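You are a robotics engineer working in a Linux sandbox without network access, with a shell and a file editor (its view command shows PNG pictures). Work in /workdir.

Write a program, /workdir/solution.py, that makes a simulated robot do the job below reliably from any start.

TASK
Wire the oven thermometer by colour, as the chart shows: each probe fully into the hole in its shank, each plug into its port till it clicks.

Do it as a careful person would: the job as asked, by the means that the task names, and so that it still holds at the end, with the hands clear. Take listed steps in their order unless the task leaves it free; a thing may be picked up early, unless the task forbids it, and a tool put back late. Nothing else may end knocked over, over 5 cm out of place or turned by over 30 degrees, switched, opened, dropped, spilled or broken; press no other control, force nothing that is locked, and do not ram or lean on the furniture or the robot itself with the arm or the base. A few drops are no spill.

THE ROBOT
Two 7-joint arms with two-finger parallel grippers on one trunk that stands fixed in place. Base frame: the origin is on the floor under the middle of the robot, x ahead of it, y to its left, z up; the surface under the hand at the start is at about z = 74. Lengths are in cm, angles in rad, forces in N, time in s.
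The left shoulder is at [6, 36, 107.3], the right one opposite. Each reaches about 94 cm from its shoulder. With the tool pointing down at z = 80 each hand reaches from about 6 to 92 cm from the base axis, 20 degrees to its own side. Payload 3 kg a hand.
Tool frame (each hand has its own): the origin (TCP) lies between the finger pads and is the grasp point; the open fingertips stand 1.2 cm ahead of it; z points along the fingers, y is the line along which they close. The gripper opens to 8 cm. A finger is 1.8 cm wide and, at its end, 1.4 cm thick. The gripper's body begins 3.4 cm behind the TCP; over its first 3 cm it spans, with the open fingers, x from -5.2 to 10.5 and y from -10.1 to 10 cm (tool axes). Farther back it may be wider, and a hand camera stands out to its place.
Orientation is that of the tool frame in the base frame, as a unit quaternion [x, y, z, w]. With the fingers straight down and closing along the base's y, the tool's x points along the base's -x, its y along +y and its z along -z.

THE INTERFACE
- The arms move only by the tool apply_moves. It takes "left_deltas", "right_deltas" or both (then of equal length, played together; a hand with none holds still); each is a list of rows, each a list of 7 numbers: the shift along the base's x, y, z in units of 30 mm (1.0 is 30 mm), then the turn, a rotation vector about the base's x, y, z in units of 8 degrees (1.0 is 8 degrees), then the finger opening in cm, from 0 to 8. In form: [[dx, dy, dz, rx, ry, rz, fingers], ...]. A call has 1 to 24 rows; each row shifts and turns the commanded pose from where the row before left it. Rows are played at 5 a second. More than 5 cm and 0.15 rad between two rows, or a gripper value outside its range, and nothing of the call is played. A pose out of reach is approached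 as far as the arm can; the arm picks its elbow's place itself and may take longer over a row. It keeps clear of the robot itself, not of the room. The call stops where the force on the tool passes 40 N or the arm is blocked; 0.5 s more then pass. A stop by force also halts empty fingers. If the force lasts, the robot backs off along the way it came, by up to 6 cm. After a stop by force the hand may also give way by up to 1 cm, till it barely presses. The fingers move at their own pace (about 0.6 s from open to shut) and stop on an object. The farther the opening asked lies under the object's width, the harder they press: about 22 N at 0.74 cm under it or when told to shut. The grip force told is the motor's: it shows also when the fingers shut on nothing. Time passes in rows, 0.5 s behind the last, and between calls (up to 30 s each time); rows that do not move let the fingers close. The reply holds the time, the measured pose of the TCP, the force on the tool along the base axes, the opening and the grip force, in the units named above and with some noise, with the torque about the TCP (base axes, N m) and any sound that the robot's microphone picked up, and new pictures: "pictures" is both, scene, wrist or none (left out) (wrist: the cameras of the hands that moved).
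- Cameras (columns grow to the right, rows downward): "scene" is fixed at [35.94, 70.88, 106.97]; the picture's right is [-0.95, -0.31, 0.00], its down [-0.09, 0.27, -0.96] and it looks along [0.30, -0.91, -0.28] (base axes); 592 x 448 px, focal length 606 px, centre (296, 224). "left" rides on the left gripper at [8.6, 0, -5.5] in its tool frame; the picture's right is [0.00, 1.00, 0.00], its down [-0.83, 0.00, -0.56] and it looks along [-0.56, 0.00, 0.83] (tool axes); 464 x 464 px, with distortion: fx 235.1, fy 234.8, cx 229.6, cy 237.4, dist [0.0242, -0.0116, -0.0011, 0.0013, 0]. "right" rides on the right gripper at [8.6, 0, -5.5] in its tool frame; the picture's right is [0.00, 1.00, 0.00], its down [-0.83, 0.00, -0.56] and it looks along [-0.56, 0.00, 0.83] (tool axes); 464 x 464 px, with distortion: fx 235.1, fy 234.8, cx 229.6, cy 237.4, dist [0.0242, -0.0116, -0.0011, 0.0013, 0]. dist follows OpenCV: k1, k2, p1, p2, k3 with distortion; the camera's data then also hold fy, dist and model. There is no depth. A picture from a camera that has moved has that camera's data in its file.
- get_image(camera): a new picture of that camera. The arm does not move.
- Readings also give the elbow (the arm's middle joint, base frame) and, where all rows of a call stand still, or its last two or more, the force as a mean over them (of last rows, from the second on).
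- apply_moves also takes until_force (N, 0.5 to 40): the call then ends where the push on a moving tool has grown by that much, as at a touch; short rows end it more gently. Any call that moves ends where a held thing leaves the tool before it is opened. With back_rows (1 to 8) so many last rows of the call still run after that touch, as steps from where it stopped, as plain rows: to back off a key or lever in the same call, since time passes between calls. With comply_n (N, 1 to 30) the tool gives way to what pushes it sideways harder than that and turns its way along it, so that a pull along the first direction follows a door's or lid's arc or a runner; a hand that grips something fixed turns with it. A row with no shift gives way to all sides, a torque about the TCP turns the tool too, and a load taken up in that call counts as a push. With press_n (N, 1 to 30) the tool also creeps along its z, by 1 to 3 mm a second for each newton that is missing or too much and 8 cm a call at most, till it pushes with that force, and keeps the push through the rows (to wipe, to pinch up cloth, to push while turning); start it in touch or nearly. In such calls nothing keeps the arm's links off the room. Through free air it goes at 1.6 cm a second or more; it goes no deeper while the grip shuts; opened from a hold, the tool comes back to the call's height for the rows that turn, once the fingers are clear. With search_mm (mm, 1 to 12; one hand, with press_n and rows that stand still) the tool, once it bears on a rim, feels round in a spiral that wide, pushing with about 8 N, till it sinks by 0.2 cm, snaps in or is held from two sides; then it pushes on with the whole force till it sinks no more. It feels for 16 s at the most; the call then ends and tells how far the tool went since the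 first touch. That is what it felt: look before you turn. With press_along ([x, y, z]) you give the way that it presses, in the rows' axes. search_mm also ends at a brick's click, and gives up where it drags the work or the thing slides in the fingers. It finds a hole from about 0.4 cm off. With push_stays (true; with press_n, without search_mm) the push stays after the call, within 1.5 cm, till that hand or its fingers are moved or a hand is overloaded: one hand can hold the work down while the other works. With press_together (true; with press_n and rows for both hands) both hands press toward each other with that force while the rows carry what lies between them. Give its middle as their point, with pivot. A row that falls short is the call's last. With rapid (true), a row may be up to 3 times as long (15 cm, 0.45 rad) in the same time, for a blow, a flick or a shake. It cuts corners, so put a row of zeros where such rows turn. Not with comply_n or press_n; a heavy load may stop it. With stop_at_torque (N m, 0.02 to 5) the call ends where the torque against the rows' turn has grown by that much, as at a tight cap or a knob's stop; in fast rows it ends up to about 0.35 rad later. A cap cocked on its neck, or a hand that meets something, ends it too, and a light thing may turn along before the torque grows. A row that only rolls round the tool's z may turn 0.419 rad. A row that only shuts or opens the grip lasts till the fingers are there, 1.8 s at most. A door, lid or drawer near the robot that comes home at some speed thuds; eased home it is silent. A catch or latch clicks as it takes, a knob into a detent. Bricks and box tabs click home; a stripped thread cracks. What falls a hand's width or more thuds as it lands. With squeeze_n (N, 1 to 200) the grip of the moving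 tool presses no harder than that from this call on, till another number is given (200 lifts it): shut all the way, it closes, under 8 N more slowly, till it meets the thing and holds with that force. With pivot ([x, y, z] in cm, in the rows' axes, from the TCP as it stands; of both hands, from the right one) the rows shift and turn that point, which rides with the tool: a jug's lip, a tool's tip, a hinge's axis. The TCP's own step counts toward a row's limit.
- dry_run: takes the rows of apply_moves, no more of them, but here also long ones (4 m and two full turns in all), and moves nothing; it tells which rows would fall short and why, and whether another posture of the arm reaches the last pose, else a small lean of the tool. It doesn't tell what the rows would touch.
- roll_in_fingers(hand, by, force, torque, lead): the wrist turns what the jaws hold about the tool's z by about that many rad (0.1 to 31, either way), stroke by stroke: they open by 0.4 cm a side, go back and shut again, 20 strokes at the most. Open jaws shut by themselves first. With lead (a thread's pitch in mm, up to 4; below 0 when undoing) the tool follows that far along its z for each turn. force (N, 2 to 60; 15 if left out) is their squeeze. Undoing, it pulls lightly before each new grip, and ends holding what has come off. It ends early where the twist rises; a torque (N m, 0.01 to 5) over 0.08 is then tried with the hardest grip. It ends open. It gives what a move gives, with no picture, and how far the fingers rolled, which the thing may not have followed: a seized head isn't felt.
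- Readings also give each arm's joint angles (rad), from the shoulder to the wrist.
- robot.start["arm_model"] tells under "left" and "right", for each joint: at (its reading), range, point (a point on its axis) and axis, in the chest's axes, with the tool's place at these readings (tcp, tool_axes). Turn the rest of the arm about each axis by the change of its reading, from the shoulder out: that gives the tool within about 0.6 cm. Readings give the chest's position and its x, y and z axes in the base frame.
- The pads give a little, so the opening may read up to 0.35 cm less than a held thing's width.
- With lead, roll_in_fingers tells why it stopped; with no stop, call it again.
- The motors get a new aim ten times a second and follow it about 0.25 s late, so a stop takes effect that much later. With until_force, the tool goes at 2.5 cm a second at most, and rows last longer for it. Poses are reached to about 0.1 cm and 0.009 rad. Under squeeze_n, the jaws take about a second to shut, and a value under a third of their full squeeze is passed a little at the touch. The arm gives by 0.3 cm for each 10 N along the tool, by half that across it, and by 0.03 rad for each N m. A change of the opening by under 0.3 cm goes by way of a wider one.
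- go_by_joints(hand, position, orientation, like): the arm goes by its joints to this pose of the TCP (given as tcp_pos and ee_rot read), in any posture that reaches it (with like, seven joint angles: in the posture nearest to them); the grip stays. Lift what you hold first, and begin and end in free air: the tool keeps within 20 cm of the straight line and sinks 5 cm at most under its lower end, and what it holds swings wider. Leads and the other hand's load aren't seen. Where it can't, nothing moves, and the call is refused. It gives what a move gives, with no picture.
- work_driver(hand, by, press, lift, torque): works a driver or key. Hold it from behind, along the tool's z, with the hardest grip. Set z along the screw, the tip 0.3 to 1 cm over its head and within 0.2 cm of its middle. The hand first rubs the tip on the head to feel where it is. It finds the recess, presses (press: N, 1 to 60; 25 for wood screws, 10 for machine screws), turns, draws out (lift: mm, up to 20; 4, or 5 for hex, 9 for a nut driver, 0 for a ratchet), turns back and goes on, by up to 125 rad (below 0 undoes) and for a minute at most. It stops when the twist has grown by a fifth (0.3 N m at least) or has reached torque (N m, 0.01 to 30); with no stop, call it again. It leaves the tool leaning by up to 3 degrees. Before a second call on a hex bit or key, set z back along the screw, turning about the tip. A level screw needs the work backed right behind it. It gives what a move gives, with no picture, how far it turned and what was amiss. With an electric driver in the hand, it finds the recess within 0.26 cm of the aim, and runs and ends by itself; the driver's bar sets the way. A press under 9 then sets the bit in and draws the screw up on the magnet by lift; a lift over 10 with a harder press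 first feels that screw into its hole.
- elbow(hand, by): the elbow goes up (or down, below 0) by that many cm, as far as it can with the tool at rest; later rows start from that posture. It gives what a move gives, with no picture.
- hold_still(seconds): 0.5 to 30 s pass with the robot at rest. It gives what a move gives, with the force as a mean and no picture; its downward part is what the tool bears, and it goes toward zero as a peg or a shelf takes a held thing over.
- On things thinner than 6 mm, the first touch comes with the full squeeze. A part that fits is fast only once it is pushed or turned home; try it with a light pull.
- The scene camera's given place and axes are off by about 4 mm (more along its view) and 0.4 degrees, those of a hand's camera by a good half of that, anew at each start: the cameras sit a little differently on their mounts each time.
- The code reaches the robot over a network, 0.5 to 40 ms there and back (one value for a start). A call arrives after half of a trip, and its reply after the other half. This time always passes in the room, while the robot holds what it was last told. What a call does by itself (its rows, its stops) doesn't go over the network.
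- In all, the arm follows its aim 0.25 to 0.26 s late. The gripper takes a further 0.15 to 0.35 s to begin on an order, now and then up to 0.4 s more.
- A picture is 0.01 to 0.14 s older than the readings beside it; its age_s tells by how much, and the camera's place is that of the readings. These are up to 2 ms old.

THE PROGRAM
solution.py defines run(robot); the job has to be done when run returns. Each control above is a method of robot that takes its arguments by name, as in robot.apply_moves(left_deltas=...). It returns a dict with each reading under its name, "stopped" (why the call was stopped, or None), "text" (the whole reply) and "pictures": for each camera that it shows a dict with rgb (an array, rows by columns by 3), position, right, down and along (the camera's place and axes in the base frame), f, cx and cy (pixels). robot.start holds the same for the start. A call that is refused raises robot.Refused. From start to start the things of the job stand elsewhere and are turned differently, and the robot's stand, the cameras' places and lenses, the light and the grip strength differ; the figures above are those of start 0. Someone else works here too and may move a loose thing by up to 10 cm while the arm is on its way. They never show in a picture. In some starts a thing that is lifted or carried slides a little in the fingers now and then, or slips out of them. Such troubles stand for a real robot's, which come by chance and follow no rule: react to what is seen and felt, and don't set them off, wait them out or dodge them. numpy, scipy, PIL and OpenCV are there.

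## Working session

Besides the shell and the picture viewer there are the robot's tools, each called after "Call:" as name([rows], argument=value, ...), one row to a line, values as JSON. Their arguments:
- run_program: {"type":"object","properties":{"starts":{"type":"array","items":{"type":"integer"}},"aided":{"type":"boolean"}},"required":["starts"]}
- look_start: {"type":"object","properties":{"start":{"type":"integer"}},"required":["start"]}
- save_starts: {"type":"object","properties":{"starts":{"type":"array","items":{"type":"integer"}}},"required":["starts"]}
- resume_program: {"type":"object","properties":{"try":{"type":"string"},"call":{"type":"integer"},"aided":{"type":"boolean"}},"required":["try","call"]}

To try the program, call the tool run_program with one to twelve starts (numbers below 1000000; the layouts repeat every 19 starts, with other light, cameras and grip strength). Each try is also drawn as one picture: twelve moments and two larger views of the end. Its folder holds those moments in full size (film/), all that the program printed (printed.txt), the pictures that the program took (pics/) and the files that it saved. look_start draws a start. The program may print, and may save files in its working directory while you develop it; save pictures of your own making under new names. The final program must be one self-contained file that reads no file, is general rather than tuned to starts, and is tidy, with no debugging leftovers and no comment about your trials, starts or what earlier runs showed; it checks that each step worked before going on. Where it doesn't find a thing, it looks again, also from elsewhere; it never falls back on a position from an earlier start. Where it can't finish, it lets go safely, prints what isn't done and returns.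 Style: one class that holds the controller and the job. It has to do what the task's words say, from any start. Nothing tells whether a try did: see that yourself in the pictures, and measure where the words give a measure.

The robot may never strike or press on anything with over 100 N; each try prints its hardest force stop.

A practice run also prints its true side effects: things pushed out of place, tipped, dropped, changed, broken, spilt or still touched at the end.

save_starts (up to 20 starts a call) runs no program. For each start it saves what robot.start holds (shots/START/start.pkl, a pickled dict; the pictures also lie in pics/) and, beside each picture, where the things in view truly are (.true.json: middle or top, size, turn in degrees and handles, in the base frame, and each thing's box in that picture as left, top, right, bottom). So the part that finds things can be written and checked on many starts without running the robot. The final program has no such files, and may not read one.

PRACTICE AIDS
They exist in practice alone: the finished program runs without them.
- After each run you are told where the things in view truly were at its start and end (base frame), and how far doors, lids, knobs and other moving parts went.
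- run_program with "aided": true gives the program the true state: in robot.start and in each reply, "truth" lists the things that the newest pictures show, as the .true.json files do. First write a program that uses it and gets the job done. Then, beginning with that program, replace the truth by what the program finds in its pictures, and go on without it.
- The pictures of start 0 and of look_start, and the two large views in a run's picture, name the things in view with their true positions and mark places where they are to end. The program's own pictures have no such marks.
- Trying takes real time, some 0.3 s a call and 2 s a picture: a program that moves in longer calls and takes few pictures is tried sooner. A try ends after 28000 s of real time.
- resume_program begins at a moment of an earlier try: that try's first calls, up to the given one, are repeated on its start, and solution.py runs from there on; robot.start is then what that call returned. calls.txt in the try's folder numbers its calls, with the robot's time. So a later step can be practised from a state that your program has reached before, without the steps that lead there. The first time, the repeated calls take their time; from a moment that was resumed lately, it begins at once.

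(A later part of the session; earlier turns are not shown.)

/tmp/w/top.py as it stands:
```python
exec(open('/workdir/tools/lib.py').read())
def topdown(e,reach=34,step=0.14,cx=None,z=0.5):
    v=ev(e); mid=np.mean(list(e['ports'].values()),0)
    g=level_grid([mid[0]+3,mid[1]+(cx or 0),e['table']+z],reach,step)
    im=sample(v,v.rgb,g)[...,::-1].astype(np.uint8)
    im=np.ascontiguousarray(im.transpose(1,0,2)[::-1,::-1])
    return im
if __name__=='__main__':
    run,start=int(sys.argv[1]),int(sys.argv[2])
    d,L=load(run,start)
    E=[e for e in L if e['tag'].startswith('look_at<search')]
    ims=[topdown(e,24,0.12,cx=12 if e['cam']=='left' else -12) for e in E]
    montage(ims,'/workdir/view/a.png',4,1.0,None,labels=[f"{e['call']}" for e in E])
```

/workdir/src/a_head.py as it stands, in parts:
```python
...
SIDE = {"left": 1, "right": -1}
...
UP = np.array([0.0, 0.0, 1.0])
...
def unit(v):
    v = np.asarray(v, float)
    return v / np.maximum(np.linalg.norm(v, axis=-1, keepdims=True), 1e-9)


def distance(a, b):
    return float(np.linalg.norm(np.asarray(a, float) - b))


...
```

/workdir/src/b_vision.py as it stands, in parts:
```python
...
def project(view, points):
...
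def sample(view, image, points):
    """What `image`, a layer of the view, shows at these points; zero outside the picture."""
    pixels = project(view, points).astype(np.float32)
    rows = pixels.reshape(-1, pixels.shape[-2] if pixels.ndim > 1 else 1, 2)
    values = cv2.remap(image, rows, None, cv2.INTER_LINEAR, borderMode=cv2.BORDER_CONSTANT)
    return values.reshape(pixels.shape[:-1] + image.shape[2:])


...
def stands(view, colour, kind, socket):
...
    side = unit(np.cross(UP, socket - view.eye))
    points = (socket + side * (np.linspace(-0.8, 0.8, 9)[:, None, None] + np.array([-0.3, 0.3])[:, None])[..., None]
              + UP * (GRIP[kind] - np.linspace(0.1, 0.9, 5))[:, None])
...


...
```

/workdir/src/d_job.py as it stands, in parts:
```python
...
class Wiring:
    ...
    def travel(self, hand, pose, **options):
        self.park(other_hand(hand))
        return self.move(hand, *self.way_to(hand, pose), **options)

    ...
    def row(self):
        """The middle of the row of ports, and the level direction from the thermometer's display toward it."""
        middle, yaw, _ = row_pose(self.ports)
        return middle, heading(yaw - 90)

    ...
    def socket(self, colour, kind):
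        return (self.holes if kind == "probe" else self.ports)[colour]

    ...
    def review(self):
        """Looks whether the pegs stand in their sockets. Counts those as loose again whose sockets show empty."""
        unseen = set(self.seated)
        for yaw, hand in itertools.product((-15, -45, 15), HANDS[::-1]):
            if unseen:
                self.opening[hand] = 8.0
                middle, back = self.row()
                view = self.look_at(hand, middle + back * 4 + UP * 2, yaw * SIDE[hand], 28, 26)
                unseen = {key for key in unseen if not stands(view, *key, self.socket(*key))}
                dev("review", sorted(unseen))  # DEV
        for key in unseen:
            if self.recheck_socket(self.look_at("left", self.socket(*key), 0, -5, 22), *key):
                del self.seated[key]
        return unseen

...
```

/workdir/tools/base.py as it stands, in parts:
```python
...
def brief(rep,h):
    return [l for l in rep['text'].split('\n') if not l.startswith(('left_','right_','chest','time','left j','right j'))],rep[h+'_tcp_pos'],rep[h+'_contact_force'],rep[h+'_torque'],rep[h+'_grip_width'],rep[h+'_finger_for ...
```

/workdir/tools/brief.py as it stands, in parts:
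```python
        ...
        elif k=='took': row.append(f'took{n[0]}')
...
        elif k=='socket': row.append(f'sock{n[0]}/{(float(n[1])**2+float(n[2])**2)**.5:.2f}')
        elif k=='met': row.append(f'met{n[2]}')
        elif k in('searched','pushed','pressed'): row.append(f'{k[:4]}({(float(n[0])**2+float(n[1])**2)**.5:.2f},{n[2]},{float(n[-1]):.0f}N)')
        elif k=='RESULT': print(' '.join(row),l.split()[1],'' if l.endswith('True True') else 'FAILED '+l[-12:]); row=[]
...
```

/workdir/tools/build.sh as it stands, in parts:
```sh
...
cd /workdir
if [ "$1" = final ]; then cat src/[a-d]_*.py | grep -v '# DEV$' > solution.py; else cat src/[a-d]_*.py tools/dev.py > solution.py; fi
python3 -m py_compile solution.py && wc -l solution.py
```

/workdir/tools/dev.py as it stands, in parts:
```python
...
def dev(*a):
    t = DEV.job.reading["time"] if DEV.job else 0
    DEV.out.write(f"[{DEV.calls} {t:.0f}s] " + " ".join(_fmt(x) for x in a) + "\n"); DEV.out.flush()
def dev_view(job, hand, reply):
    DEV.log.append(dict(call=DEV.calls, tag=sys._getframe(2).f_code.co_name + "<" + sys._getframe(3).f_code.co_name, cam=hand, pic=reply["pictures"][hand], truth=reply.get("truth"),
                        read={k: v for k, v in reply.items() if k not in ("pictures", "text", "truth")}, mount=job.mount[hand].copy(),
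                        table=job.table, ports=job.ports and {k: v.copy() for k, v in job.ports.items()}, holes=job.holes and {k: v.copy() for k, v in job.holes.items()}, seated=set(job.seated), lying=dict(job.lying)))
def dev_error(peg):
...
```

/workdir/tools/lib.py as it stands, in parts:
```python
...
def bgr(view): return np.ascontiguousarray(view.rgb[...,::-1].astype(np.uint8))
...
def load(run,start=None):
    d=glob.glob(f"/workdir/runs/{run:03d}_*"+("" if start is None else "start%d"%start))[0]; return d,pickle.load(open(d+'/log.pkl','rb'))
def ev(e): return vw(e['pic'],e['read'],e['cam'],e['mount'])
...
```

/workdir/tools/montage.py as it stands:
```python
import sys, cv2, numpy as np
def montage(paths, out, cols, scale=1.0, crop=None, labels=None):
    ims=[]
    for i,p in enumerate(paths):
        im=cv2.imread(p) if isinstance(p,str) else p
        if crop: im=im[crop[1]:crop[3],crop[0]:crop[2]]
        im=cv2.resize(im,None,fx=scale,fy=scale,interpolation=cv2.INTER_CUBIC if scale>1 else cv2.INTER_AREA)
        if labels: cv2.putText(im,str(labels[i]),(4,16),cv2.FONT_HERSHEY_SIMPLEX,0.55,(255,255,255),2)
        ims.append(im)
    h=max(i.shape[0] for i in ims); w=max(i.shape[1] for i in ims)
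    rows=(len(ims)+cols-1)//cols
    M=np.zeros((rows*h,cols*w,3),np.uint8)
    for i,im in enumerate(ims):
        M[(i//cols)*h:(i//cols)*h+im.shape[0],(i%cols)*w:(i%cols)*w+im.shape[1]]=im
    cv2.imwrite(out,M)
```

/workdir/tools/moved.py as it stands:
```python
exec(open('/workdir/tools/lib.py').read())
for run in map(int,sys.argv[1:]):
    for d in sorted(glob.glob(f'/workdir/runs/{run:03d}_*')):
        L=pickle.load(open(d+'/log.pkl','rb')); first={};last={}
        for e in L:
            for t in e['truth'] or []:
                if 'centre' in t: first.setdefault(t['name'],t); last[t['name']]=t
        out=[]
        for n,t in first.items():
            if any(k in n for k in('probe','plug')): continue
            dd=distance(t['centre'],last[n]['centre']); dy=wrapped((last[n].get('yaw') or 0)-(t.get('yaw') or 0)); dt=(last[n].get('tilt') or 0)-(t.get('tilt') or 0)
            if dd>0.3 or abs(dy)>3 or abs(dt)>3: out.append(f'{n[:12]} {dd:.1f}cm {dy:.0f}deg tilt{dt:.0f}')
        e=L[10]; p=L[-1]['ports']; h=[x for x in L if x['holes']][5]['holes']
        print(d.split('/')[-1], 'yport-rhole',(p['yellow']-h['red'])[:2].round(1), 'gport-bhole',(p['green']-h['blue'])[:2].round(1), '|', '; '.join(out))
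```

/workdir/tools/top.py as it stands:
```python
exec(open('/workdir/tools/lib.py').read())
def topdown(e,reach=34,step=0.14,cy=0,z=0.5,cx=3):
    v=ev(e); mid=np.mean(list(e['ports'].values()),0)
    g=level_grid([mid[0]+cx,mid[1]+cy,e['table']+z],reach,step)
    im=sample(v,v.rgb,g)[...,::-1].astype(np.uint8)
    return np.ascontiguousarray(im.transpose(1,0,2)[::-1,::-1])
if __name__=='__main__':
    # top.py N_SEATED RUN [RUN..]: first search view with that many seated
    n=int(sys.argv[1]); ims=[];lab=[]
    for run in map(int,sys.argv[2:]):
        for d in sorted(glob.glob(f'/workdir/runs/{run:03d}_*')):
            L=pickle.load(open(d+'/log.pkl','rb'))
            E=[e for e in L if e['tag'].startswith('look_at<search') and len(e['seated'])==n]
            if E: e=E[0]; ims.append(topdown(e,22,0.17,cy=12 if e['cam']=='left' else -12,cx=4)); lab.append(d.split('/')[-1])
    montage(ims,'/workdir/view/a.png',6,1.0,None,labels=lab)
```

View /workdir/view/a.png

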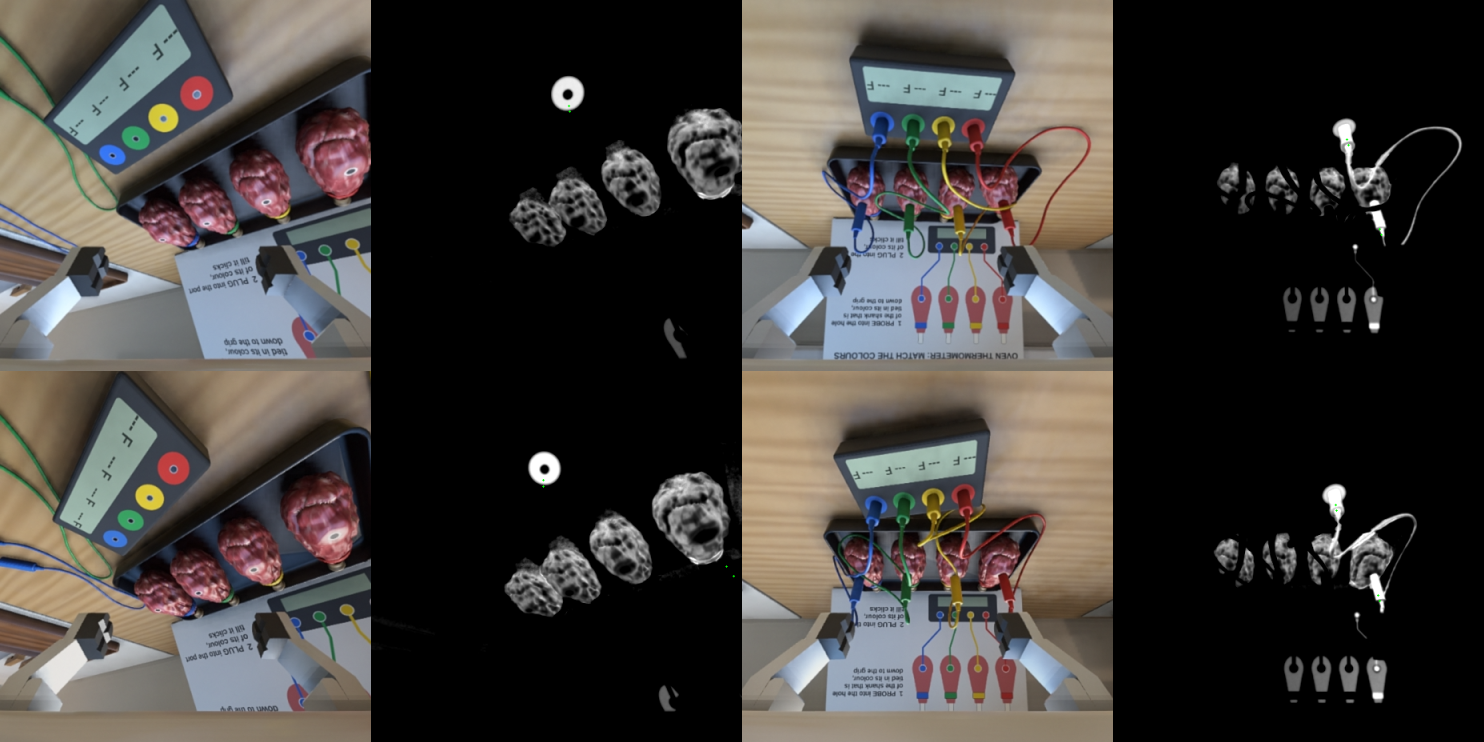

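```bash
cd /workdir && python3 - <<'EOF'
def sub(path, old, new):
    s=open(path).read(); assert s.count(old)==1, old; open(path,'w').write(s.replace(old,new))
sub('src/b_vision.py','''    """Whether the view shows the upper part of a peg's grip standing over the socket."""
''','''    """Whether the view shows the upper part of a peg's grip over the socket. From steep above, a disc would too."""
''')
sub('src/b_vision.py','''    return (sample(view, view.tint[colour], points).min(1) > 0.35).mean(1).max() > 0.5
''','''    shown = (sample(view, view.tint[colour], points).min(1) > 0.35).mean(1).max()
    return shown > 0.5 and unit(view.eye - socket)[2] < 0.8
''')
sub('src/d_job.py',"yaw * SIDE[hand], 20, 23)","yaw * SIDE[hand], 28, 26)")
sub('tools/dev.py',"ports=job.ports and dict(job.ports), holes=job.holes and dict(job.holes)","ports=job.ports and {k: v.copy() for k, v in job.ports.items()}, holes=job.holes and {k: v.copy() for k, v in job.holes.items()}")
sub('tools/brief.py',"        elif k=='held': row.append(f'held{n[0]}/{n[1]}')\n","""        elif k=='held': row.append(f'p{float(n[1])-45:+.1f}b{n[2]}')
        elif k=='fitheld': row.append('fit'+(f'{n[0]}/{n[1]}/{n[2]}' if n else 'None'))
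        elif k=='watch': row.append(f'W{n[0]}/{abs(float(n[1])):.0f}/{float(n[2]):.0f}')
        elif k=='aimed': row.append(f'aim{(float(n[0])**2+float(n[1])**2)**.5:.2f}')
        elif k=='ahead': row.append(f'{c}:AHEAD'+(f'{float(n[0]):.1f}({float(n[1]):.0f},{float(n[2]):.0f})' if n else 'None'))
""")
sub('tools/brief.py',"row.append(f'{k[:4]}({n[-3 if k==\"pressed\" else 0]},{n[-2 if k==\"pressed\" else 1]},{n[-1 if k==\"pressed\" else 2]})')","row.append(f'{k[:4]}({(float(n[0])**2+float(n[1])**2)**.5:.2f},{n[2]},{float(n[-1]):.0f}N)')")
EOF
tools/build.sh dev && sed -n '/def approach/,/def side_view/p' src/d_job.py
```

```text
1489 solution.py
    def approach(self, hand, held):
        """The lowest clear way to over the socket from the hand's own side, with the roomiest heading in reach."""
        best = {"probe": -45, "plug": -62}[held.kind]
        options = []
        for yaw in np.arange(-95, 30, 6) * SIDE[hand]:
            seat = self.over_socket(held, yaw, -METAL[held.kind])
            body = seat[0] + BODY_POINTS @ tool_axes(*seat[1:]).T
            options.append((abs(yaw * SIDE[hand] - best) / 40 - 2 * min(self.known_distance(body).min(), 1.0), yaw, seat))
        for _, yaw, seat in sorted(options, key=lambda option: option[0])[:10]:
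            hover = self.over_socket(held, yaw, self.HOVER)
            for height in np.linspace(hover[0][2] + 0.5, max(hover[0][2] + 0.5, self.table + 17.5), 4):
                path = [at_height(self.pose(hand), height), at_height((hover[0] - heading(yaw) * 5, *hover[1:]), height)]
                if self.room_between(*path, held) > 2:
                    break
            if self.reaches(hand, [*path, hover, seat]):
                dev("carry", height - self.table)  # DEV
                return [*path, hover]
        return None

    def draw_out(self, hand, held):
        """Lifts the peg a little; draws a probe forward, out from under any cord that lies across its own."""
        start = at_height(self.pose(hand), self.tcp(hand)[2] + 1.8)
        ends = [(start[0] - heading(start[1]) * far, *start[1:]) for far in (7, 5, 3) if held.kind == "probe"]
        clear = (end for end in ends if self.within_arm(hand, self.high(end)) and self.room_between(start, end, held) > 0.5)
        self.move(hand, start, *itertools.islice(clear, 1), step=1.0)

    def side_view(self, hand, held):
```

Call:
run_program(starts=[11,14,3,2,12,9], aided=true)

```text
start 11: the program ran to its end; ended at 1396 s after 777 calls; force stops 0; side effects: none; picture: runs/010_start11/film.png
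truly, at the start (base frame, cm): red probe lead middle [53.4, 22.8, 74.2]; red plug middle [41.7, 21.5, 74.6], turned 68.0 degrees; red probe middle [41.7, 17.2, 74.6], turned 68.0 degrees; yellow probe lead middle [68.0, 23.8, 74.2]; yellow plug middle [53.3, 25.2, 74.6], turned 92.0 degrees; yellow probe middle [55.1, 21.2, 74.6], turned 92.0 degrees; green probe lead middle [52.3, -12.4, 74.2]; green plug middle [39.4, -5.3, 74.6], turned 86.0 degrees; green probe middle [40.7, -9.4, 74.6], turned 86.0 degrees; blue probe lead middle [56.9, -34.5, 74.2]; blue plug middle [44.0, -27.3, 74.6], turned 68.0 degrees; blue probe middle [44.0, -31.6, 74.6], turned 68.0 degrees; red-tied lamb shank middle [69.1, 9.7, 77.2], turned -3.0 degrees; blue-tied lamb shank middle [67.9, -10.7, 77.2], turned -3.0 degrees; yellow-tied lamb shank middle [68.7, 2.9, 77.2], turned -3.0 degrees; oven thermometer middle [52.0, -1.1, 75.6], turned -94.0 degrees
truly, at the end (base frame, cm): red probe lead middle [60.4, 4.1, 80.2]; red plug middle [55.7, -2.1, 78.3], turned -156.0 degrees; red probe middle [66.2, 10.0, 80.6], turned 57.0 degrees; yellow probe lead middle [61.4, 1.2, 80.7]; yellow plug middle [52.5, -2.2, 78.3], turned -170.0 degrees; yellow probe middle [65.7, 3.0, 80.9], turned 44.0 degrees; green probe lead middle [57.7, -6.3, 79.8]; green plug middle [49.5, -2.2, 78.3], turned 64.0 degrees; green probe middle [65.2, -3.8, 80.6], turned 135.0 degrees; blue probe lead middle [59.7, -8.3, 80.4]; blue plug middle [46.4, -2.3, 78.3], turned 70.0 degrees; blue probe middle [64.8, -10.6, 80.6], turned 137.0 degrees; red tomato half middle [53.5, 45.3, 75.7], turned 90.0 degrees; yellow tomato half middle [60.1, 45.3, 75.7], turned 90.0 degrees; goat cheese round middle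 [66.8, 45.3, 75.7], turned -120.0 degrees; yellow tomato half middle [53.5, 52.1, 75.7], turned 90.0 degrees
Done: all four probes and plugs are in.

start 14: the program ran to its end; ended at 733 s after 417 calls; force stops 0; side effects: none; picture: runs/010_start14/film.png
truly, at the start (base frame, cm): red probe lead middle [55.9, 20.6, 74.2]; red plug middle [44.9, 30.4, 74.6], turned 56.0 degrees; red probe middle [43.9, 26.2, 74.6], turned 56.0 degrees; yellow probe lead middle [63.8, 16.4, 74.3]; yellow plug middle [49.5, 18.2, 74.6], turned 82.0 degrees; yellow probe middle [50.6, 14.0, 74.6], turned 82.0 degrees; green probe lead middle [52.3, -12.2, 74.2]; green plug middle [39.0, -10.0, 74.6], turned 121.0 degrees; green probe middle [42.4, -12.6, 74.6], turned 121.0 degrees; blue probe lead middle [57.8, -30.9, 74.2]; blue plug middle [43.8, -26.3, 74.6], turned 79.0 degrees; blue probe middle [44.6, -30.6, 74.6], turned 79.0 degrees; red-tied lamb shank middle [68.2, 9.2, 77.2], turned 2.0 degrees; red tomato half middle [53.5, 45.3, 75.7], turned 90.0 degrees; yellow tomato half middle [60.1, 45.3, 75.7], turned 90.0 degrees; blue-tied lamb shank middle [68.8, -11.2, 77.2], turned 2.0 degrees
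truly, at the end (base frame, cm): red probe lead middle [61.8, 3.8, 82.4]; red plug middle [53.3, 4.4, 78.3], turned -65.0 degrees; red probe middle [65.1, 9.1, 80.6], turned -140.0 degrees; yellow probe lead middle [60.7, 4.1, 80.5]; yellow plug middle [53.8, 1.4, 78.3], turned -95.0 degrees; yellow probe middle [65.2, 2.2, 80.6], turned 44.0 degrees; green probe lead middle [63.1, -8.7, 82.0]; green plug middle [54.4, -1.6, 78.3], turned 158.0 degrees; green probe middle [65.5, -4.6, 80.6], turned 137.0 degrees; blue probe lead middle [63.6, -10.1, 81.0]; blue plug middle [54.9, -4.7, 78.3], turned 65.0 degrees; blue probe middle [65.5, -11.5, 80.9], turned 138.0 degrees; red tomato half middle [53.5, 45.3, 75.7], turned 90.0 degrees; yellow tomato half middle [60.1, 45.3, 75.7], turned 90.0 degrees; goat cheese round middle [66.8, 45.3, 75.7], turned -120.0 degrees; yellow tomato half middle [53.5, 52.1, 75.7], turned 90.0 degrees
Done: all four probes and plugs are in.

start 3: the program ran to its end; ended at 623 s after 349 calls; force stops 0; side effects: none; picture: runs/010_start3/film.png
truly, at the start (base frame, cm): red probe lead middle [68.5, 28.4, 74.3]; red plug middle [55.9, 36.1, 74.6], turned 66.0 degrees; red probe middle [55.9, 31.6, 74.6], turned 70.0 degrees; yellow probe lead middle [59.4, 24.1, 74.3]; yellow plug middle [44.9, 21.9, 74.6], turned 105.0 degrees; yellow probe middle [47.5, 18.5, 74.6], turned 106.0 degrees; green probe lead middle [64.2, -4.1, 77.5]; green plug middle [52.1, -10.5, 74.6], turned 126.0 degrees; green probe middle [55.7, -12.8, 74.6], turned 126.0 degrees; blue probe lead middle [58.7, -23.0, 74.2]; blue plug middle [44.4, -26.5, 74.6], turned 111.0 degrees; blue probe middle [47.3, -29.7, 74.6],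 turned 111.0 degrees; red tomato half middle [58.5, 45.3, 75.7], turned 90.0 degrees; yellow tomato half middle [65.1, 45.3, 75.7], turned 90.0 degrees; goat cheese round middle [71.8, 45.3, 75.7], turned -120.0 degrees; yellow tomato half middle [58.5, 52.1, 75.7], turned 90.0 degrees
truly, at the end (base frame, cm): red probe lead middle [65.8, 6.8, 81.7]; red plug middle [59.4, 5.7, 78.3], turned -152.0 degrees; red probe middle [72.2, 10.1, 80.9], turned 133.0 degrees; yellow probe lead middle [65.8, 6.1, 79.0]; yellow plug middle [59.7, 2.6, 78.3], turned -67.0 degrees; yellow probe middle [71.7, 3.3, 80.6], turned 44.0 degrees; green probe lead middle [65.0, 2.0, 81.1]; green plug middle [59.9, -0.5, 78.3], turned 66.0 degrees; green probe middle [71.1, -3.5, 80.6], turned 138.0 degrees; blue probe lead middle [64.4, -5.3, 80.5]; blue plug middle [60.2, -3.5, 78.3], turned 70.0 degrees; blue probe middle [70.5, -10.4, 80.6], turned 137.0 degrees; red tomato half middle [58.5, 45.3, 75.7], turned 90.0 degrees; yellow tomato half middle [65.1, 45.3, 75.7], turned 90.0 degrees; yellow tomato half middle [58.5, 52.1, 75.7], turned 90.0 degrees; red tomato half middle [65.1, 52.1, 75.7], turned 90.0 degrees
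Done: all four probes and plugs are in.

start 2: the program ran to its end; ended at 647 s after 356 calls; force stops 0; side effects: none; picture: runs/010_start2/film.png
truly, at the start (base frame, cm): red probe lead middle [56.5, 25.4, 74.5]; red plug middle [43.8, 31.5, 74.6], turned 64.0 degrees; red probe middle [43.5, 27.2, 74.6], turned 64.0 degrees; yellow probe lead middle [68.1, 36.1, 74.2]; yellow plug middle [54.2, 31.3, 74.6], turned 116.0 degrees; yellow probe middle [57.4, 28.4, 74.6], turned 116.0 degrees; green probe lead middle [56.6, -14.3, 74.2]; green plug middle [41.9, -15.2, 74.6], turned 101.0 degrees; green probe middle [44.2, -18.8, 74.6], turned 101.0 degrees; blue probe lead middle [68.4, -24.2, 74.2]; blue plug middle [54.9, -18.1, 74.6], turned 73.0 degrees; blue probe middle [55.3, -22.4, 74.6], turned 73.0 degrees; blue-tied lamb shank middle [69.5, -4.9, 77.2], turned 1.0 degrees; red-tied lamb shank middle [69.1, 15.5, 77.2], turned 1.0 degrees; green-tied lamb shank middle [69.4, 1.9, 77.2], turned 1.0 degrees; red tomato half middle [53.5, 50.3, 75.7], turned 90.0 degrees
truly, at the end (base frame, cm): red probe lead middle [62.9, 15.7, 80.1]; red plug middle [56.0, 13.1, 78.3], turned 115.0 degrees; red probe middle [66.0, 15.5, 80.6], turned 160.0 degrees; yellow probe lead middle [66.0, 13.3, 80.7]; yellow plug middle [56.1, 10.0, 78.3], turned -34.0 degrees; yellow probe middle [66.1, 8.6, 80.6], turned 40.0 degrees; green probe lead middle [61.3, 4.7, 81.0]; green plug middle [56.2, 6.9, 78.3], turned -25.0 degrees; green probe middle [66.3, 1.7, 80.6], turned 137.0 degrees; blue probe lead middle [66.0, -3.3, 82.0]; blue plug middle [56.3, 3.7, 78.3], turned -33.0 degrees; blue probe middle [66.4, -5.1, 80.6],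 turned 138.0 degrees; yellow tomato half middle [60.1, 50.3, 75.7], turned 90.0 degrees; goat cheese round middle [66.8, 50.3, 75.7], turned -120.0 degrees; slate board middle [63.5, 53.7, 74.3], turned -90.0 degrees; goat cheese round middle [73.5, 50.3, 75.7], turned 140.0 degrees
Done: all four probes and plugs are in.

start 12: the program ran to its end; ended at 567 s after 316 calls; force stops 0; side effects: none; picture: runs/010_start12/film.png
truly, at the start (base frame, cm): red probe lead middle [58.9, 29.8, 74.2]; red plug middle [44.4, 32.2, 74.6], turned 88.0 degrees; red probe middle [45.9, 28.2, 74.6], turned 88.0 degrees; yellow probe lead middle [71.9, 24.5, 74.2]; yellow plug middle [57.2, 25.7, 74.6], turned 93.0 degrees; yellow probe middle [59.0, 21.8, 74.6], turned 93.0 degrees; green probe lead middle [57.9, -5.7, 74.2]; green plug middle [45.1, 1.5, 74.6], turned 85.0 degrees; green probe middle [46.3, -2.6, 74.6], turned 85.0 degrees; blue probe lead middle [66.4, -13.9, 74.2]; blue plug middle [51.7, -14.9, 74.6], turned 121.0 degrees; blue probe middle [55.1, -17.5, 74.6], turned 121.0 degrees; blue-tied lamb shank middle [74.3, -4.1, 77.2], turned 0.0 degrees; red-tied lamb shank middle [74.3, 16.3, 77.2], turned 0.0 degrees; oven thermometer middle [58.7, 4.2, 75.6], turned -82.0 degrees; green-tied lamb shank middle [74.3, 2.7, 77.2], turned 0.0 degrees
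truly, at the end (base frame, cm): red probe lead middle [68.7, 16.9, 80.2]; red plug middle [59.7, 9.1, 78.3], turned -66.0 degrees; red probe middle [71.2, 16.2, 80.6], turned 43.0 degrees; yellow probe lead middle [69.0, 8.6, 80.2]; yellow plug middle [60.2, 6.1, 78.3], turned -65.0 degrees; yellow probe middle [71.1, 9.4, 80.6], turned 42.0 degrees; green probe lead middle [66.2, 1.1, 81.5]; green plug middle [60.6, 3.0, 78.3], turned 74.0 degrees; green probe middle [71.2, 2.6, 80.6], turned 137.0 degrees; blue probe lead middle [70.9, -5.7, 80.3]; blue plug middle [61.0, -0.1, 78.3], turned 154.0 degrees; blue probe middle [71.2, -4.2, 80.6], turned 135.0 degrees; green tea towel middle [43.8, -49.1, 76.0], its own corners [[44.5, -34.9, 74.1], [36.2, -48.8, 74.1], [53.3, -57.8, 74.1], [47.0, -41.0, 74.3]], 23% lying open; goat cheese round middle [71.8, 50.3, 75.7], turned -120.0 degrees; slate board middle [68.5, 53.7, 74.3], turned -90.0 degrees; serving tray middle [70.5, -47.5, 75.2], turned -90.0 degrees
Done: all four probes and plugs are in.

start 9: the program ran to its end; ended at 616 s after 353 calls; force stops 0; side effects: none; picture: runs/010_start9/film.png
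truly, at the start (base frame, cm): red probe lead middle [76.8, 25.2, 74.2]; red plug middle [62.0, 25.5, 74.6], turned 96.0 degrees; red probe middle [64.1, 21.6, 74.6], turned 96.0 degrees; yellow probe lead middle [66.6, 13.4, 74.2]; yellow plug middle [53.7, 17.1, 74.6], turned 61.0 degrees; yellow probe middle [53.2, 12.9, 74.6], turned 61.0 degrees; green probe lead middle [59.4, -18.5, 74.3]; green plug middle [46.9, -14.0, 74.6], turned 120.0 degrees; green probe middle [50.3, -16.7, 74.6], turned 120.0 degrees; blue probe lead middle [60.9, -37.6, 74.2]; blue plug middle [48.8, -29.9, 74.6], turned 55.0 degrees; blue probe middle [47.8, -34.1, 74.6], turned 55.0 degrees; red-tied lamb shank middle [68.8, 6.5, 77.2], turned 1.0 degrees; oven thermometer middle [53.0, -3.3, 75.6], turned -87.0 degrees; blue-tied lamb shank middle [69.2, -13.9, 77.2], turned 1.0 degrees; yellow-tied lamb shank middle [68.9, -0.3, 77.2], turned 1.0 degrees
truly, at the end (base frame, cm): red probe lead middle [66.0, 6.3, 81.3]; red plug middle [54.5, 1.5, 78.3], turned -64.0 degrees; red probe middle [65.6, 6.4, 80.9], turned 40.0 degrees; yellow probe lead middle [62.2, 4.5, 80.7]; yellow plug middle [54.6, -1.6, 78.3], turned 17.0 degrees; yellow probe middle [65.7, -0.4, 80.6], turned 43.0 degrees; green probe lead middle [63.5, -8.5, 80.8]; green plug middle [54.7, -4.7, 78.3], turned 157.0 degrees; green probe middle [65.9, -7.1, 80.6], turned 138.0 degrees; blue probe lead middle [64.8, -14.2, 80.4]; blue plug middle [54.9, -7.8, 78.3], turned 1.0 degrees; blue probe middle [66.1, -14.0, 80.6], turned 137.0 degrees; goat cheese round middle [66.8, 40.3, 75.7], turned -120.0 degrees; slate board middle [63.5, 43.7, 74.3], turned -90.0 degrees; blue-tied lamb shank middle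 [69.2, -13.9, 77.2], turned 1.0 degrees; green tea towel middle [38.8, -59.1, 76.0], its own corners [[39.5, -44.9, 74.1], [31.2, -58.7, 74.1], [48.4, -67.7, 74.1], [42.0, -51.0, 74.3]], 23% lying open
Done: all four probes and plugs are in.
```

```bash
cd /workdir && python3 tools/moved.py 10 && python3 tools/brief.py 10 11 110 | cut -c1-1500
```

```text
010_start11 yport-rhole [-13.2 -11.9] gport-bhole [-15.1   8.3] | oven thermom 1.2cm -85deg tilt0; red-tied lam 0.2cm -4deg tilt0
010_start12 yport-rhole [-11.1 -10.1] gport-bhole [-10.6   7.2] | 
010_start14 yport-rhole [-11.3  -7.6] gport-bhole [-11.3   9.7] | 
010_start2 yport-rhole [-9.9 -5.4] gport-bhole [-10.2  11.9] | 
010_start3 yport-rhole [-10.8  -6.2] gport-bhole [-10.6   9.9] | 
010_start9 yport-rhole [-11.   -8.1] gport-bhole [-11.3   9.2] | 
== 010_start11
table 74.01
31:AHEAD9.2(-1,26) reloc1.16 L2 43:AHEAD1.8(-17,14) 47:yr 0.91 reloc1.17 L2 59:yr 0.81 CROWD reloc1.15 L2 depth 75:yr 0.65 CROWD NOTFLAT relocFAIL0.01 depth <[90 177s] mistaken yellow probe [59.46 35.09 74.63] 0.58> depth 112:yr 0.56 CROWD NOTFLAT reloc0.25 L2 <[118 231s] STOP stopped in row 17 (left hand): the held thing left the tool; the commanded pose is now the mea> <[118 235s] stopped left ([41.84 36.23 77.36] -35.00 0) [41.85 36.22 77.27] stopped in row 17 (left hand): the > depth 128:yr 0.53 CROWD reloc1.15 L2 depth 144:yr 0.59 CROWD reloc1.12 L2 156:yr 0.88 CROWD relocFAIL2.23 166:yr 0.83 CROWD relocFAIL2.24 178:yr 0.85 CROWD relocFAIL2.16 190:yr 0.86 CROWD reloc1.24 L2 204:yr 0.98 took1.18 C17 W26/68/5 fit0.69/0.58/1.19 p+0.8b2.97 sock0.50/0.05 C17 W26/68/5 fit0.69/0.60/0.55 p+0.9b3.00 sock0.84/0.07 aim0.03 met1.37 push(0.07,3.43,4N) e4 e3 e3 447s] 
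243:rr 0.83 CROWD reloc0.26 L2 255:rr 0.94 <[258 480s] take failed [-0.02 -0.02  0.73] 2.45> 263:rr 0.96 reloc1.19 L2 275:rr 0.95 took1.16 C17 W26/68/5 fit0.73/0.63/0.30 p+0.1b3.00 sock0.83/0.06 aim0.04 met1.25 push(0.17,3.62,2N) e2 549s] 
305:AHEAD5.5(-15,-4) reloc1.13 L2 317:AHEAD0.6(-18,-14) 321:gr 0.94 reloc1.17 L2 333:gr 0.99 took1.16 C17 W26/68/5 fit0.74/0.58/0.36 p-0.0b2.96 sock0.35/0.82 C17 W26/68/5 fit0.76/0.57/0.27 p+0.0b2.98 sock0.59/0.08 aim0.05 met1.26 push(0.10,3.65,-0N) e1 671s] 
depth 375:br 0.68 reloc1.13 L2 387:br 0.86 took1.16 C17 W26/68/5 fit0.66/0.40/2.94 p+2.7b2.78 sock0.85/0.04 aim0.02 met1.38 push(0.10,3.59,1N) e2 743s] 
416:yl 0.86 reloc1.24 L2 428:yl 0.93 took1.24 C11 W26/55/7 fit0.55/0.56/1.83 p+0.2b1.73 sock0.77/0.04 aim0.12 met0.09 sear(0.19,1.36,2N) e1 816s] 
455:rl 0.81 reloc1.12 L2 467:rl 0.88 took1.24 C11 W26/55/7 fit0.64/0.51/15.14 p+14.5b1.65 879s] FAILED  False False
490:rl 0.91 took1.18 C11 W26/55/7 fit0.51/0.60/-1.25 p+0.2b1.83 sock1.00/0.14 aim0.05 met0.10 sear(0.88,0.68,6N) push(0.93,0.68,0N) push(1.01,0.72,1N) push(1.04,0.83,-0N) C11 <[516 940s] MOVED oven thermometer [-1.9  4.9  2.8]> W26/55/7 fit0.41/0.41/17.22 p+16.5b1.56 961s] FAILED  False False
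<[528 965s] MOVED oven thermometer [ 3.9 -1.4 -1.3]> 530:rl 0.86 reloc1.24 L2 543:rl 0.74 took1.29 C11 W26/55/7 fit0.55/0.30/-0.40 p+0.0b1.87 sock0.00/0.00 C13 W26/55/5 fit0.56/0.33/5.36 p+3.5b1.86 sock0.00/0.00 <[569 1035s] unreached left ([57.64  1.39 79.07] -47 48.52) left hand would fall short: row 2, 3, 4 (row 2: joi> <[570 1035s] unreached left ([57.54  1.3  79.07] -41 48.52) left hand would fall short: row 2, 3, 4 (row 2: joi> C13 W26/55/6 fit0.52/0.35/8.46 p+10.5b1.62 1058s] FAILED  False False
590:gl 0.99 took1.17 C11 W26/55/7 fit0.62/0.61/4.55 p+2.7b1.82 sock0.00/0.00 C11 <[608 1104s] MOVED oven thermometer [-2.8 -2.7 -1.5]> W26/55/7 fit0.59/0.57/1.90 p+3.0b1.86 sock0.00/0.00 aim0.26 met-0.25 C11 W26/55/7 fit0.60/0.61/1.26 p+3.2b1.83 sock0.00/0.00 C11 W26/55/7 fit0.61/0.62/1.20 p+3.3b1.85 sock0.00/0.00 1161s] FAILED  False False
647:gl 0.97 took1.15 C11 W26/55/7 fit0.64/0.61/4.58 p+2.2b1.85 sock0.00/0.00 C13 W26/55/7 fit0.62/0.61/3.44 p+3.7b1.80 sock1.00/0.01 aim0.02 met0.20 sear(0.06,1.39,0N) e1 1220s] 
682:bl 0.85 took1.20 C11 W26/55/7 fit0.63/0.37/7.83 p+6.3b1.77 sock1.00/0.01 <[696 1251s] short right ([46.24 -3.17 81.  ] 65 50.00) ([46.29 -3.24 83.21] 65.01 47.20) (-0.41 0.83 0.91 2.61> <[698 1252s] unreached right ([46.24 -3.17 79.  ] 65 50.00) right hand would fall short: row 2, 3, 4 (row 2: jo> <[699 1252s] unreached right ([46.15 -3.12 79.  ] 59 50.00) right hand would fall short: row 2, 3, 4 (row 2: jo> C11 W26/55/8 fit0.49/0.36/2.52 p+7.0b1.76 sock1.00/0.01 aim0.15 met0.46 push(0.12,1.38,1N) e1 1274s] 
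<[717 1279s] review ()> <[718 1281s] short right ([ 52.   -35.07 101.01] 0 0) ([ 43.76 -16.67  95.52] 10.47 20.64) (-2.15 -0.08 2.74 2.> depth 729:rl 0.69 NOTFLAT reloc1.20 L2 741:rl 0.94 took1.20 C11 W26/55/8 fit0.53/0.54/2.82 p+1.0b1.85 sock1.00/0.03 aim0.09 met0.09 sear(0.13,1.38,1N) e1 1358s] 
<[767 1369s] review ((red plug))> <[770 1377s] review ((red plug))> <[773 1385s] review ((red plug))> <[776 1392s] review ()> <[777 1396s] end cpu 63.48>
```

```bash
cd /workdir && for s in 14 3 9; do python3 tools/brief.py 10 $s 90 | cut -c1-420; done
```

```text
== 010_start14
table 73.99
31:AHEAD8.8(-6,18) reloc1.14 L2 43:AHEAD0.5(-18,14) 47:yr 0.94 reloc1.14 L2 depth 63:yr 0.72 took1.16 C17 W26/68/4 fit0.73/0.58/2.29 p+2.0b2.96 sock0.56/0.06 aim0.05 met1.31 push(0.11,3.64,0N) e2 160s] 
91:rr 0.88 CROWD relocFAIL2.20 101:rr 0.88 CROWD relocFAIL2.21 111:rr 0.83 CROWD relocFAIL2.23 121:rr 0.84 CROWD relocFAIL2.17 131:rr 0.81 CROWD relocFAIL2.13 141:rr 0.80 CROWD reloc0.26 L2 153:rr 0.90 took1.15 C17 W26/68/5 fit0.75/0.71/1.39 p+0.7b3.02 sock0.80/0.01 aim0.03 met1.46 push(0.02,3.70,2N) e1 318s] 
182:AHEAD4.8(-16,-10) reloc1.16 L2 194:AHEAD0.3(-15,-21) 198:gr 0.92 reloc1.12 L2 210:gr 0.97 took1.14 C17 W26/68/5 fit0.79/0.61/0.18 p-0.0b3.00 sock0.85/0.04 aim0.03 met0.08 C17 W26/68/5 fit0.79/0.57/-0.15 p-0.1b3.04 sock0.84/0.01 aim0.02 met0.10 sear(0.16,3.59,2N) e1 438s] 
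depth 252:br 0.70 reloc1.12 L2 264:br 0.82 took1.15 C17 W26/68/5 fit0.69/0.37/1.51 p+0.9b2.86 sock0.60/0.10 aim0.03 met0.07 C17 W26/68/5 fit0.71/0.33/0.70 p+1.3b2.91 sock0.61/0.03 aim0.07 met1.39 push(0.06,3.35,2N) push(0.09,3.32,5N) e5 e2 533s] 
310:yl 0.92 took1.25 C11 W26/55/7 fit0.62/0.54/-0.82 p+0.1b1.91 sock1.00/0.02 aim0.02 met0.20 sear(0.05,1.37,0N) e0 582s] 
335:rl 0.97 took1.17 C11 W26/55/7 fit0.69/0.69/2.58 p+1.1b1.96 sock1.00/0.01 aim0.09 met0.47 push(0.01,1.49,1N) e3 626s] 
365:gl 0.96 took1.19 C11 W26/55/7 fit0.65/0.54/0.24 p+0.3b1.90 sock1.00/0.04 aim0.08 met0.47 push(0.08,1.38,-0N) e1 678s] 
391:bl 0.86 took1.18 C11 W26/55/7 fit0.64/0.40/5.78 p+4.2b1.78 sock1.00/0.04 aim0.04 met0.09 sear(0.03,1.34,0N) e0 722s] 
<[415 726s] review ()> <[417 733s] end cpu 29.75>
== 010_start3
table 74.01
31:AHEAD4.4(-16,21) reloc1.15 L2 43:AHEAD1.0(-15,12) 47:yr 0.76 took1.12 C17 W26/68/5 fit0.61/0.62/1.26 p+1.0b2.85 sock0.48/0.04 C17 W26/68/5 fit0.62/0.58/0.71 p+1.3b2.85 sock0.41/0.07 aim0.03 met1.42 push(0.04,3.62,0N) e1 151s] 
84:rr 0.83 took1.15 C17 W26/68/5 fit0.64/0.61/0.20 p-0.5b2.84 sock0.84/0.05 aim0.06 met0.03 C17 W26/68/5 fit0.64/0.61/0.38 p-0.4b2.80 sock0.84/0.02 aim0.10 met-0.04 sear(0.07,3.31,2N) push(0.08,3.32,2N) push(0.04,3.31,7N) e7 e6 e5 227s] 
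134:AHEAD5.3(-9,-12) reloc1.13 L2 146:AHEAD0.6(-18,-15) 150:gr 0.95 reloc1.13 L2 162:gr 0.99 took1.13 C17 W26/68/5 fit0.71/0.56/0.95 p+0.3b2.95 sock0.86/0.02 aim0.06 met1.35 push(0.11,3.64,3N) e1 334s] 
189:br 0.89 took1.13 C17 W26/68/5 fit0.65/0.36/1.37 p+0.8b3.02 sock0.84/0.01 aim0.09 met0.19 C17 W26/68/5 fit0.66/0.37/0.97 p+1.2b3.02 sock0.85/0.01 aim0.02 met1.28 push(0.06,3.63,1N) e2 398s] 
231:yl 0.85 reloc1.11 L2 243:yl 0.90 took1.16 C11 W26/55/7 fit0.58/0.60/1.23 p+0.2b1.98 sock1.00/0.05 aim0.00 met0.31 sear(0.04,1.44,-0N) e1 469s] 
269:rl 0.91 took1.10 C11 W26/55/7 fit0.63/0.66/1.06 p+0.4b1.98 sock1.00/0.04 aim0.06 met0.19 sear(0.06,1.37,1N) e1 512s] 
299:gl 0.98 took1.12 C11 W26/55/7 fit0.57/0.55/4.26 p+2.3b1.81 sock1.00/0.01 aim0.01 met0.26 sear(0.03,1.37,0N) e1 566s] 
324:bl 0.91 took1.16 C11 W26/55/7 fit0.57/0.35/2.86 p+1.0b1.79 sock0.92/0.08 aim0.02 met0.06 sear(0.04,1.02,-2N) push(0.04,1.35,0N) e1 611s] 
<[347 615s] review ()> <[349 623s] end cpu 19.09>
== 010_start9
table 74.00
31:AHEAD11.1(-2,21) reloc1.11 L2 43:AHEAD0.3(-18,14) 47:yr 0.86 reloc1.10 L2 59:yr 0.93 took1.12 C17 W26/68/5 fit0.65/0.61/1.54 p+0.7b3.02 sock0.82/0.03 aim0.17 met1.34 push(0.07,3.59,1N) e1 151s] 
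86:rr 0.93 reloc1.12 L2 98:rr 0.97 took1.14 C17 W26/68/4 fit0.60/0.66/1.06 p+0.5b2.93 sock0.79/0.04 aim0.05 met0.20 C17 W26/68/5 fit0.60/0.67/1.12 p+1.1b2.94 sock0.77/0.03 aim0.01 met1.50 push(0.08,3.43,4N) e4 e3 e2 240s] 
145:AHEAD6.5(-9,-11) reloc1.09 L2 157:AHEAD1.4(-18,-15) 161:gr 0.80 CROWD reloc1.13 L2 173:gr 0.89 took1.13 C17 W26/68/5 fit0.71/0.52/1.21 p+0.8b2.98 sock0.89/0.05 aim0.03 met1.31 push(0.04,3.58,1N) e1 345s] 
depth 204:br 0.66 reloc1.10 L2 216:br 0.75 took1.15 C17 W26/68/4 fit0.67/0.35/0.88 p+0.2b2.98 sock0.89/0.04 aim0.02 met1.41 push(0.06,3.57,1N) e2 417s] 
245:yl 0.91 took1.16 C11 W26/55/7 fit0.52/0.49/2.48 p+1.2b1.92 sock1.00/0.09 aim0.09 met0.43 push(0.03,1.36,1N) e1 466s] 
271:rl 0.95 took1.14 C11 W26/55/7 fit0.56/0.58/2.46 p+0.9b1.90 sock1.00/0.09 aim0.02 met0.45 push(0.05,1.38,-1N) e1 508s] 
301:gl 0.92 took1.13 C11 W26/55/7 fit0.62/0.57/3.45 p+1.6b1.84 sock1.00/0.01 aim0.12 met0.55 push(0.05,1.32,1N) e0 561s] 
327:bl 0.76 took1.22 C11 W26/55/7 fit0.64/0.42/3.42 p+1.6b1.83 sock1.00/0.07 aim0.07 met0.45 push(0.01,1.35,-0N) e1 603s] 
<[351 608s] review ()> <[353 616s] end cpu 20.49>
```

```bash
cd /workdir && cat > /tmp/w/z.py <<'EOF'
exec(open('/workdir/tools/lib.py').read())
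def zoom(e,P,half=45,out=300):
    v=ev(e); c=project(v,P); s=out/(2*half)
    M=np.array([[-s,0,out/2+s*c[0]],[0,-s,out/2+s*c[1]]])
    return cv2.warpAffine(bgr(v),M,(out,out),flags=cv2.INTER_CUBIC)
if __name__=='__main__':
  ims=[];lab=[]
  for s,c in ((11,'yellow'),(14,'blue'),(3,'red'),(9,'red')):
    d,L=load(10,s)
    W=[i for i,e in enumerate(L) if 'watch' in e and e['watch'].colour==c and e['watch'].kind=='probe']; i=W[-1]
    P=L[i]['holes'][c]
    def best(E): 
        E=[e for e in E if sample(ev(e),ev(e).seen,np.array([P,P]))[0]>.5]; return sorted(E,key=lambda e:distance(ev(e).eye,P))[:3]
    for e in [L[i-1],L[i]]+best(L[i+1:]): ims.append(zoom(e,P+UP*.5,int(235*3.2/distance(ev(e).eye,P)))); lab.append(f"s{s} {c} {e['call']}")
  montage(ims,'/workdir/view/a.png',5,1.0,None,labels=lab)
EOF
python3 /tmp/w/z.py; sed -n '105,112p' runs/010_start3/calls.txt | cut -c1-400
```

```text
105 192.4 s dry_run
106 194.3 s apply_moves
107 195.1 s apply_moves
108 195.1 s dry_run
109 198.4 s apply_moves
110 199.2 s apply_moves
111 202.7 s apply_moves
112 205.0 s apply_moves
```

View /workdir/view/a.png

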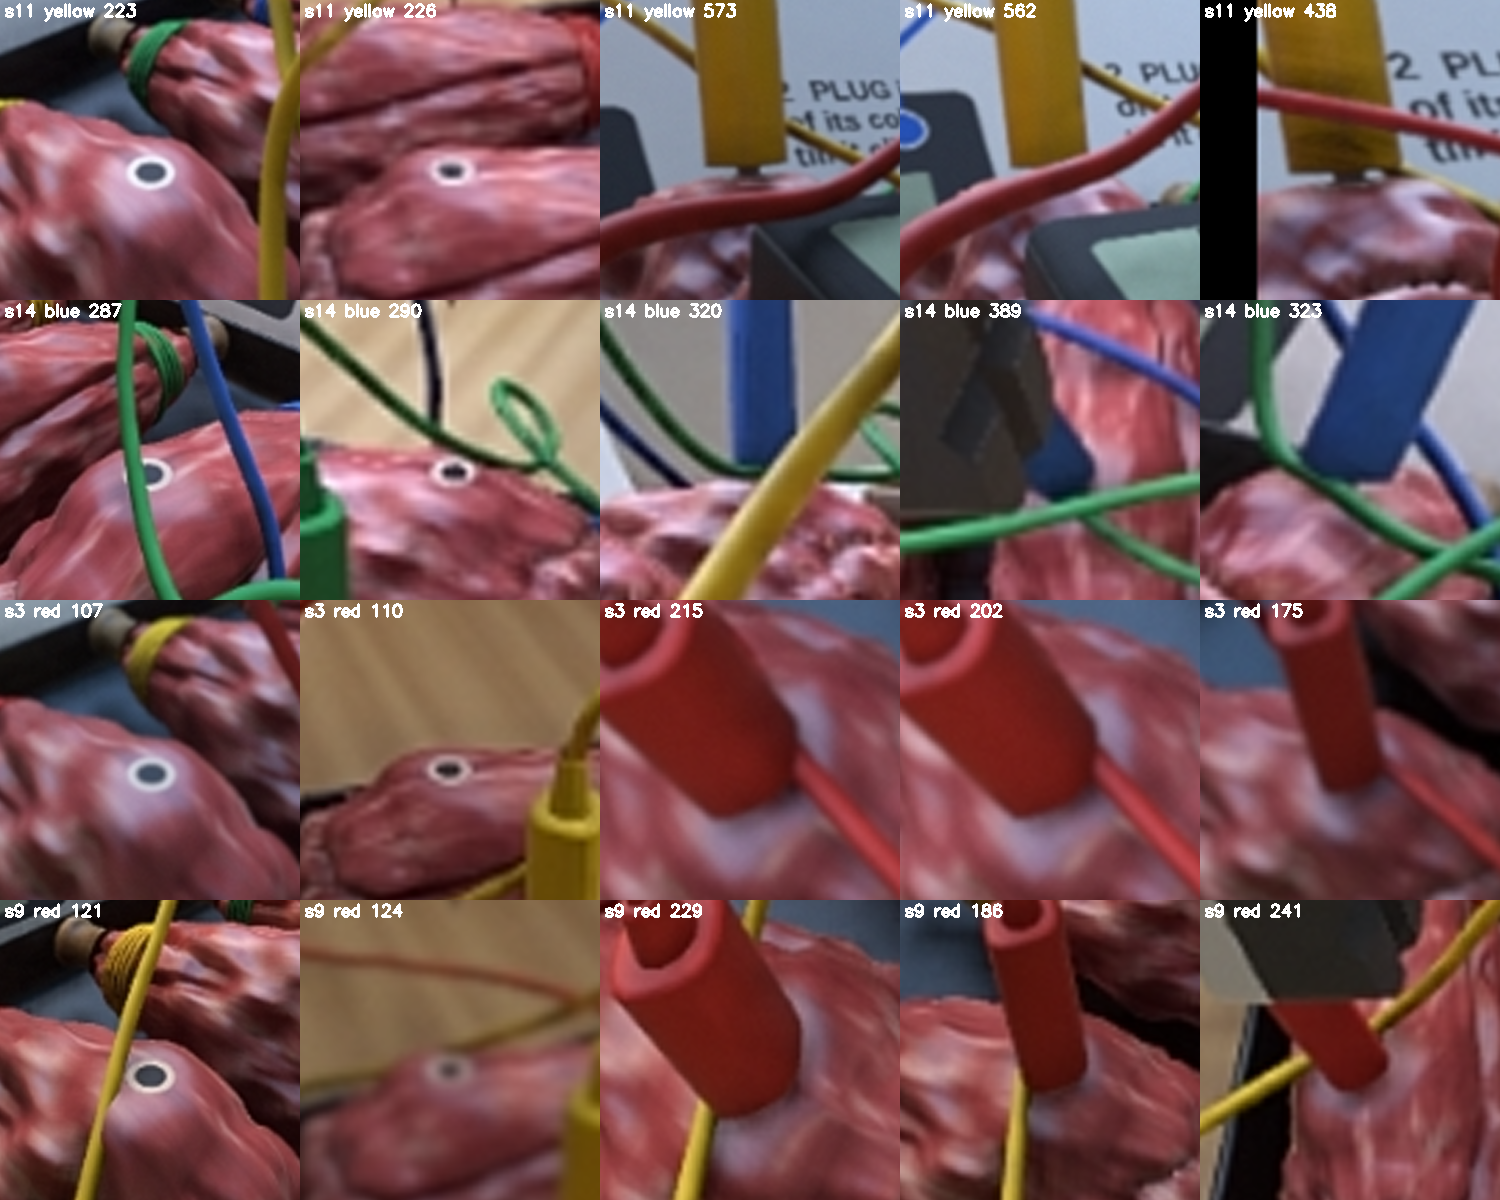

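```bash
cd /workdir && cat > /tmp/w/t5.py <<'EOF'
__name__='x'
exec(open('/workdir/tools/top.py').read())
run=int(sys.argv[1]); ims=[];lab=[]
D=sorted(glob.glob(f'/workdir/runs/{run:03d}_*'))
LL=[pickle.load(open(d+'/log.pkl','rb')) for d in D]
for n,cam in ((1,'left'),(3,'right')):
  for tag in ('search','own'):
    for d,L in zip(D,LL):
        if tag=='search':
            e=[e for e in L if e['tag'].startswith('look_at<search') and len(e['seated'])==n][0]
            ims.append(topdown(e,21,0.16,cy=10 if cam=='left' else -10,cx=2))
        else:
            e=[e for e in L if e['tag'].startswith('set_in') and len(e['seated'])==n][0]
            ims.append(cv2.resize(bgr(ev(e))[::-1,::-1][60:420,50:410],(263,263),interpolation=cv2.INTER_AREA))
        lab.append(d.split('_')[-1]+' '+str(e['call']))
montage(ims,'/workdir/view/a.png',len(D),1.0,None,labels=lab)
EOF
python3 /tmp/w/t5.py 10
```

```text
(no output)
```

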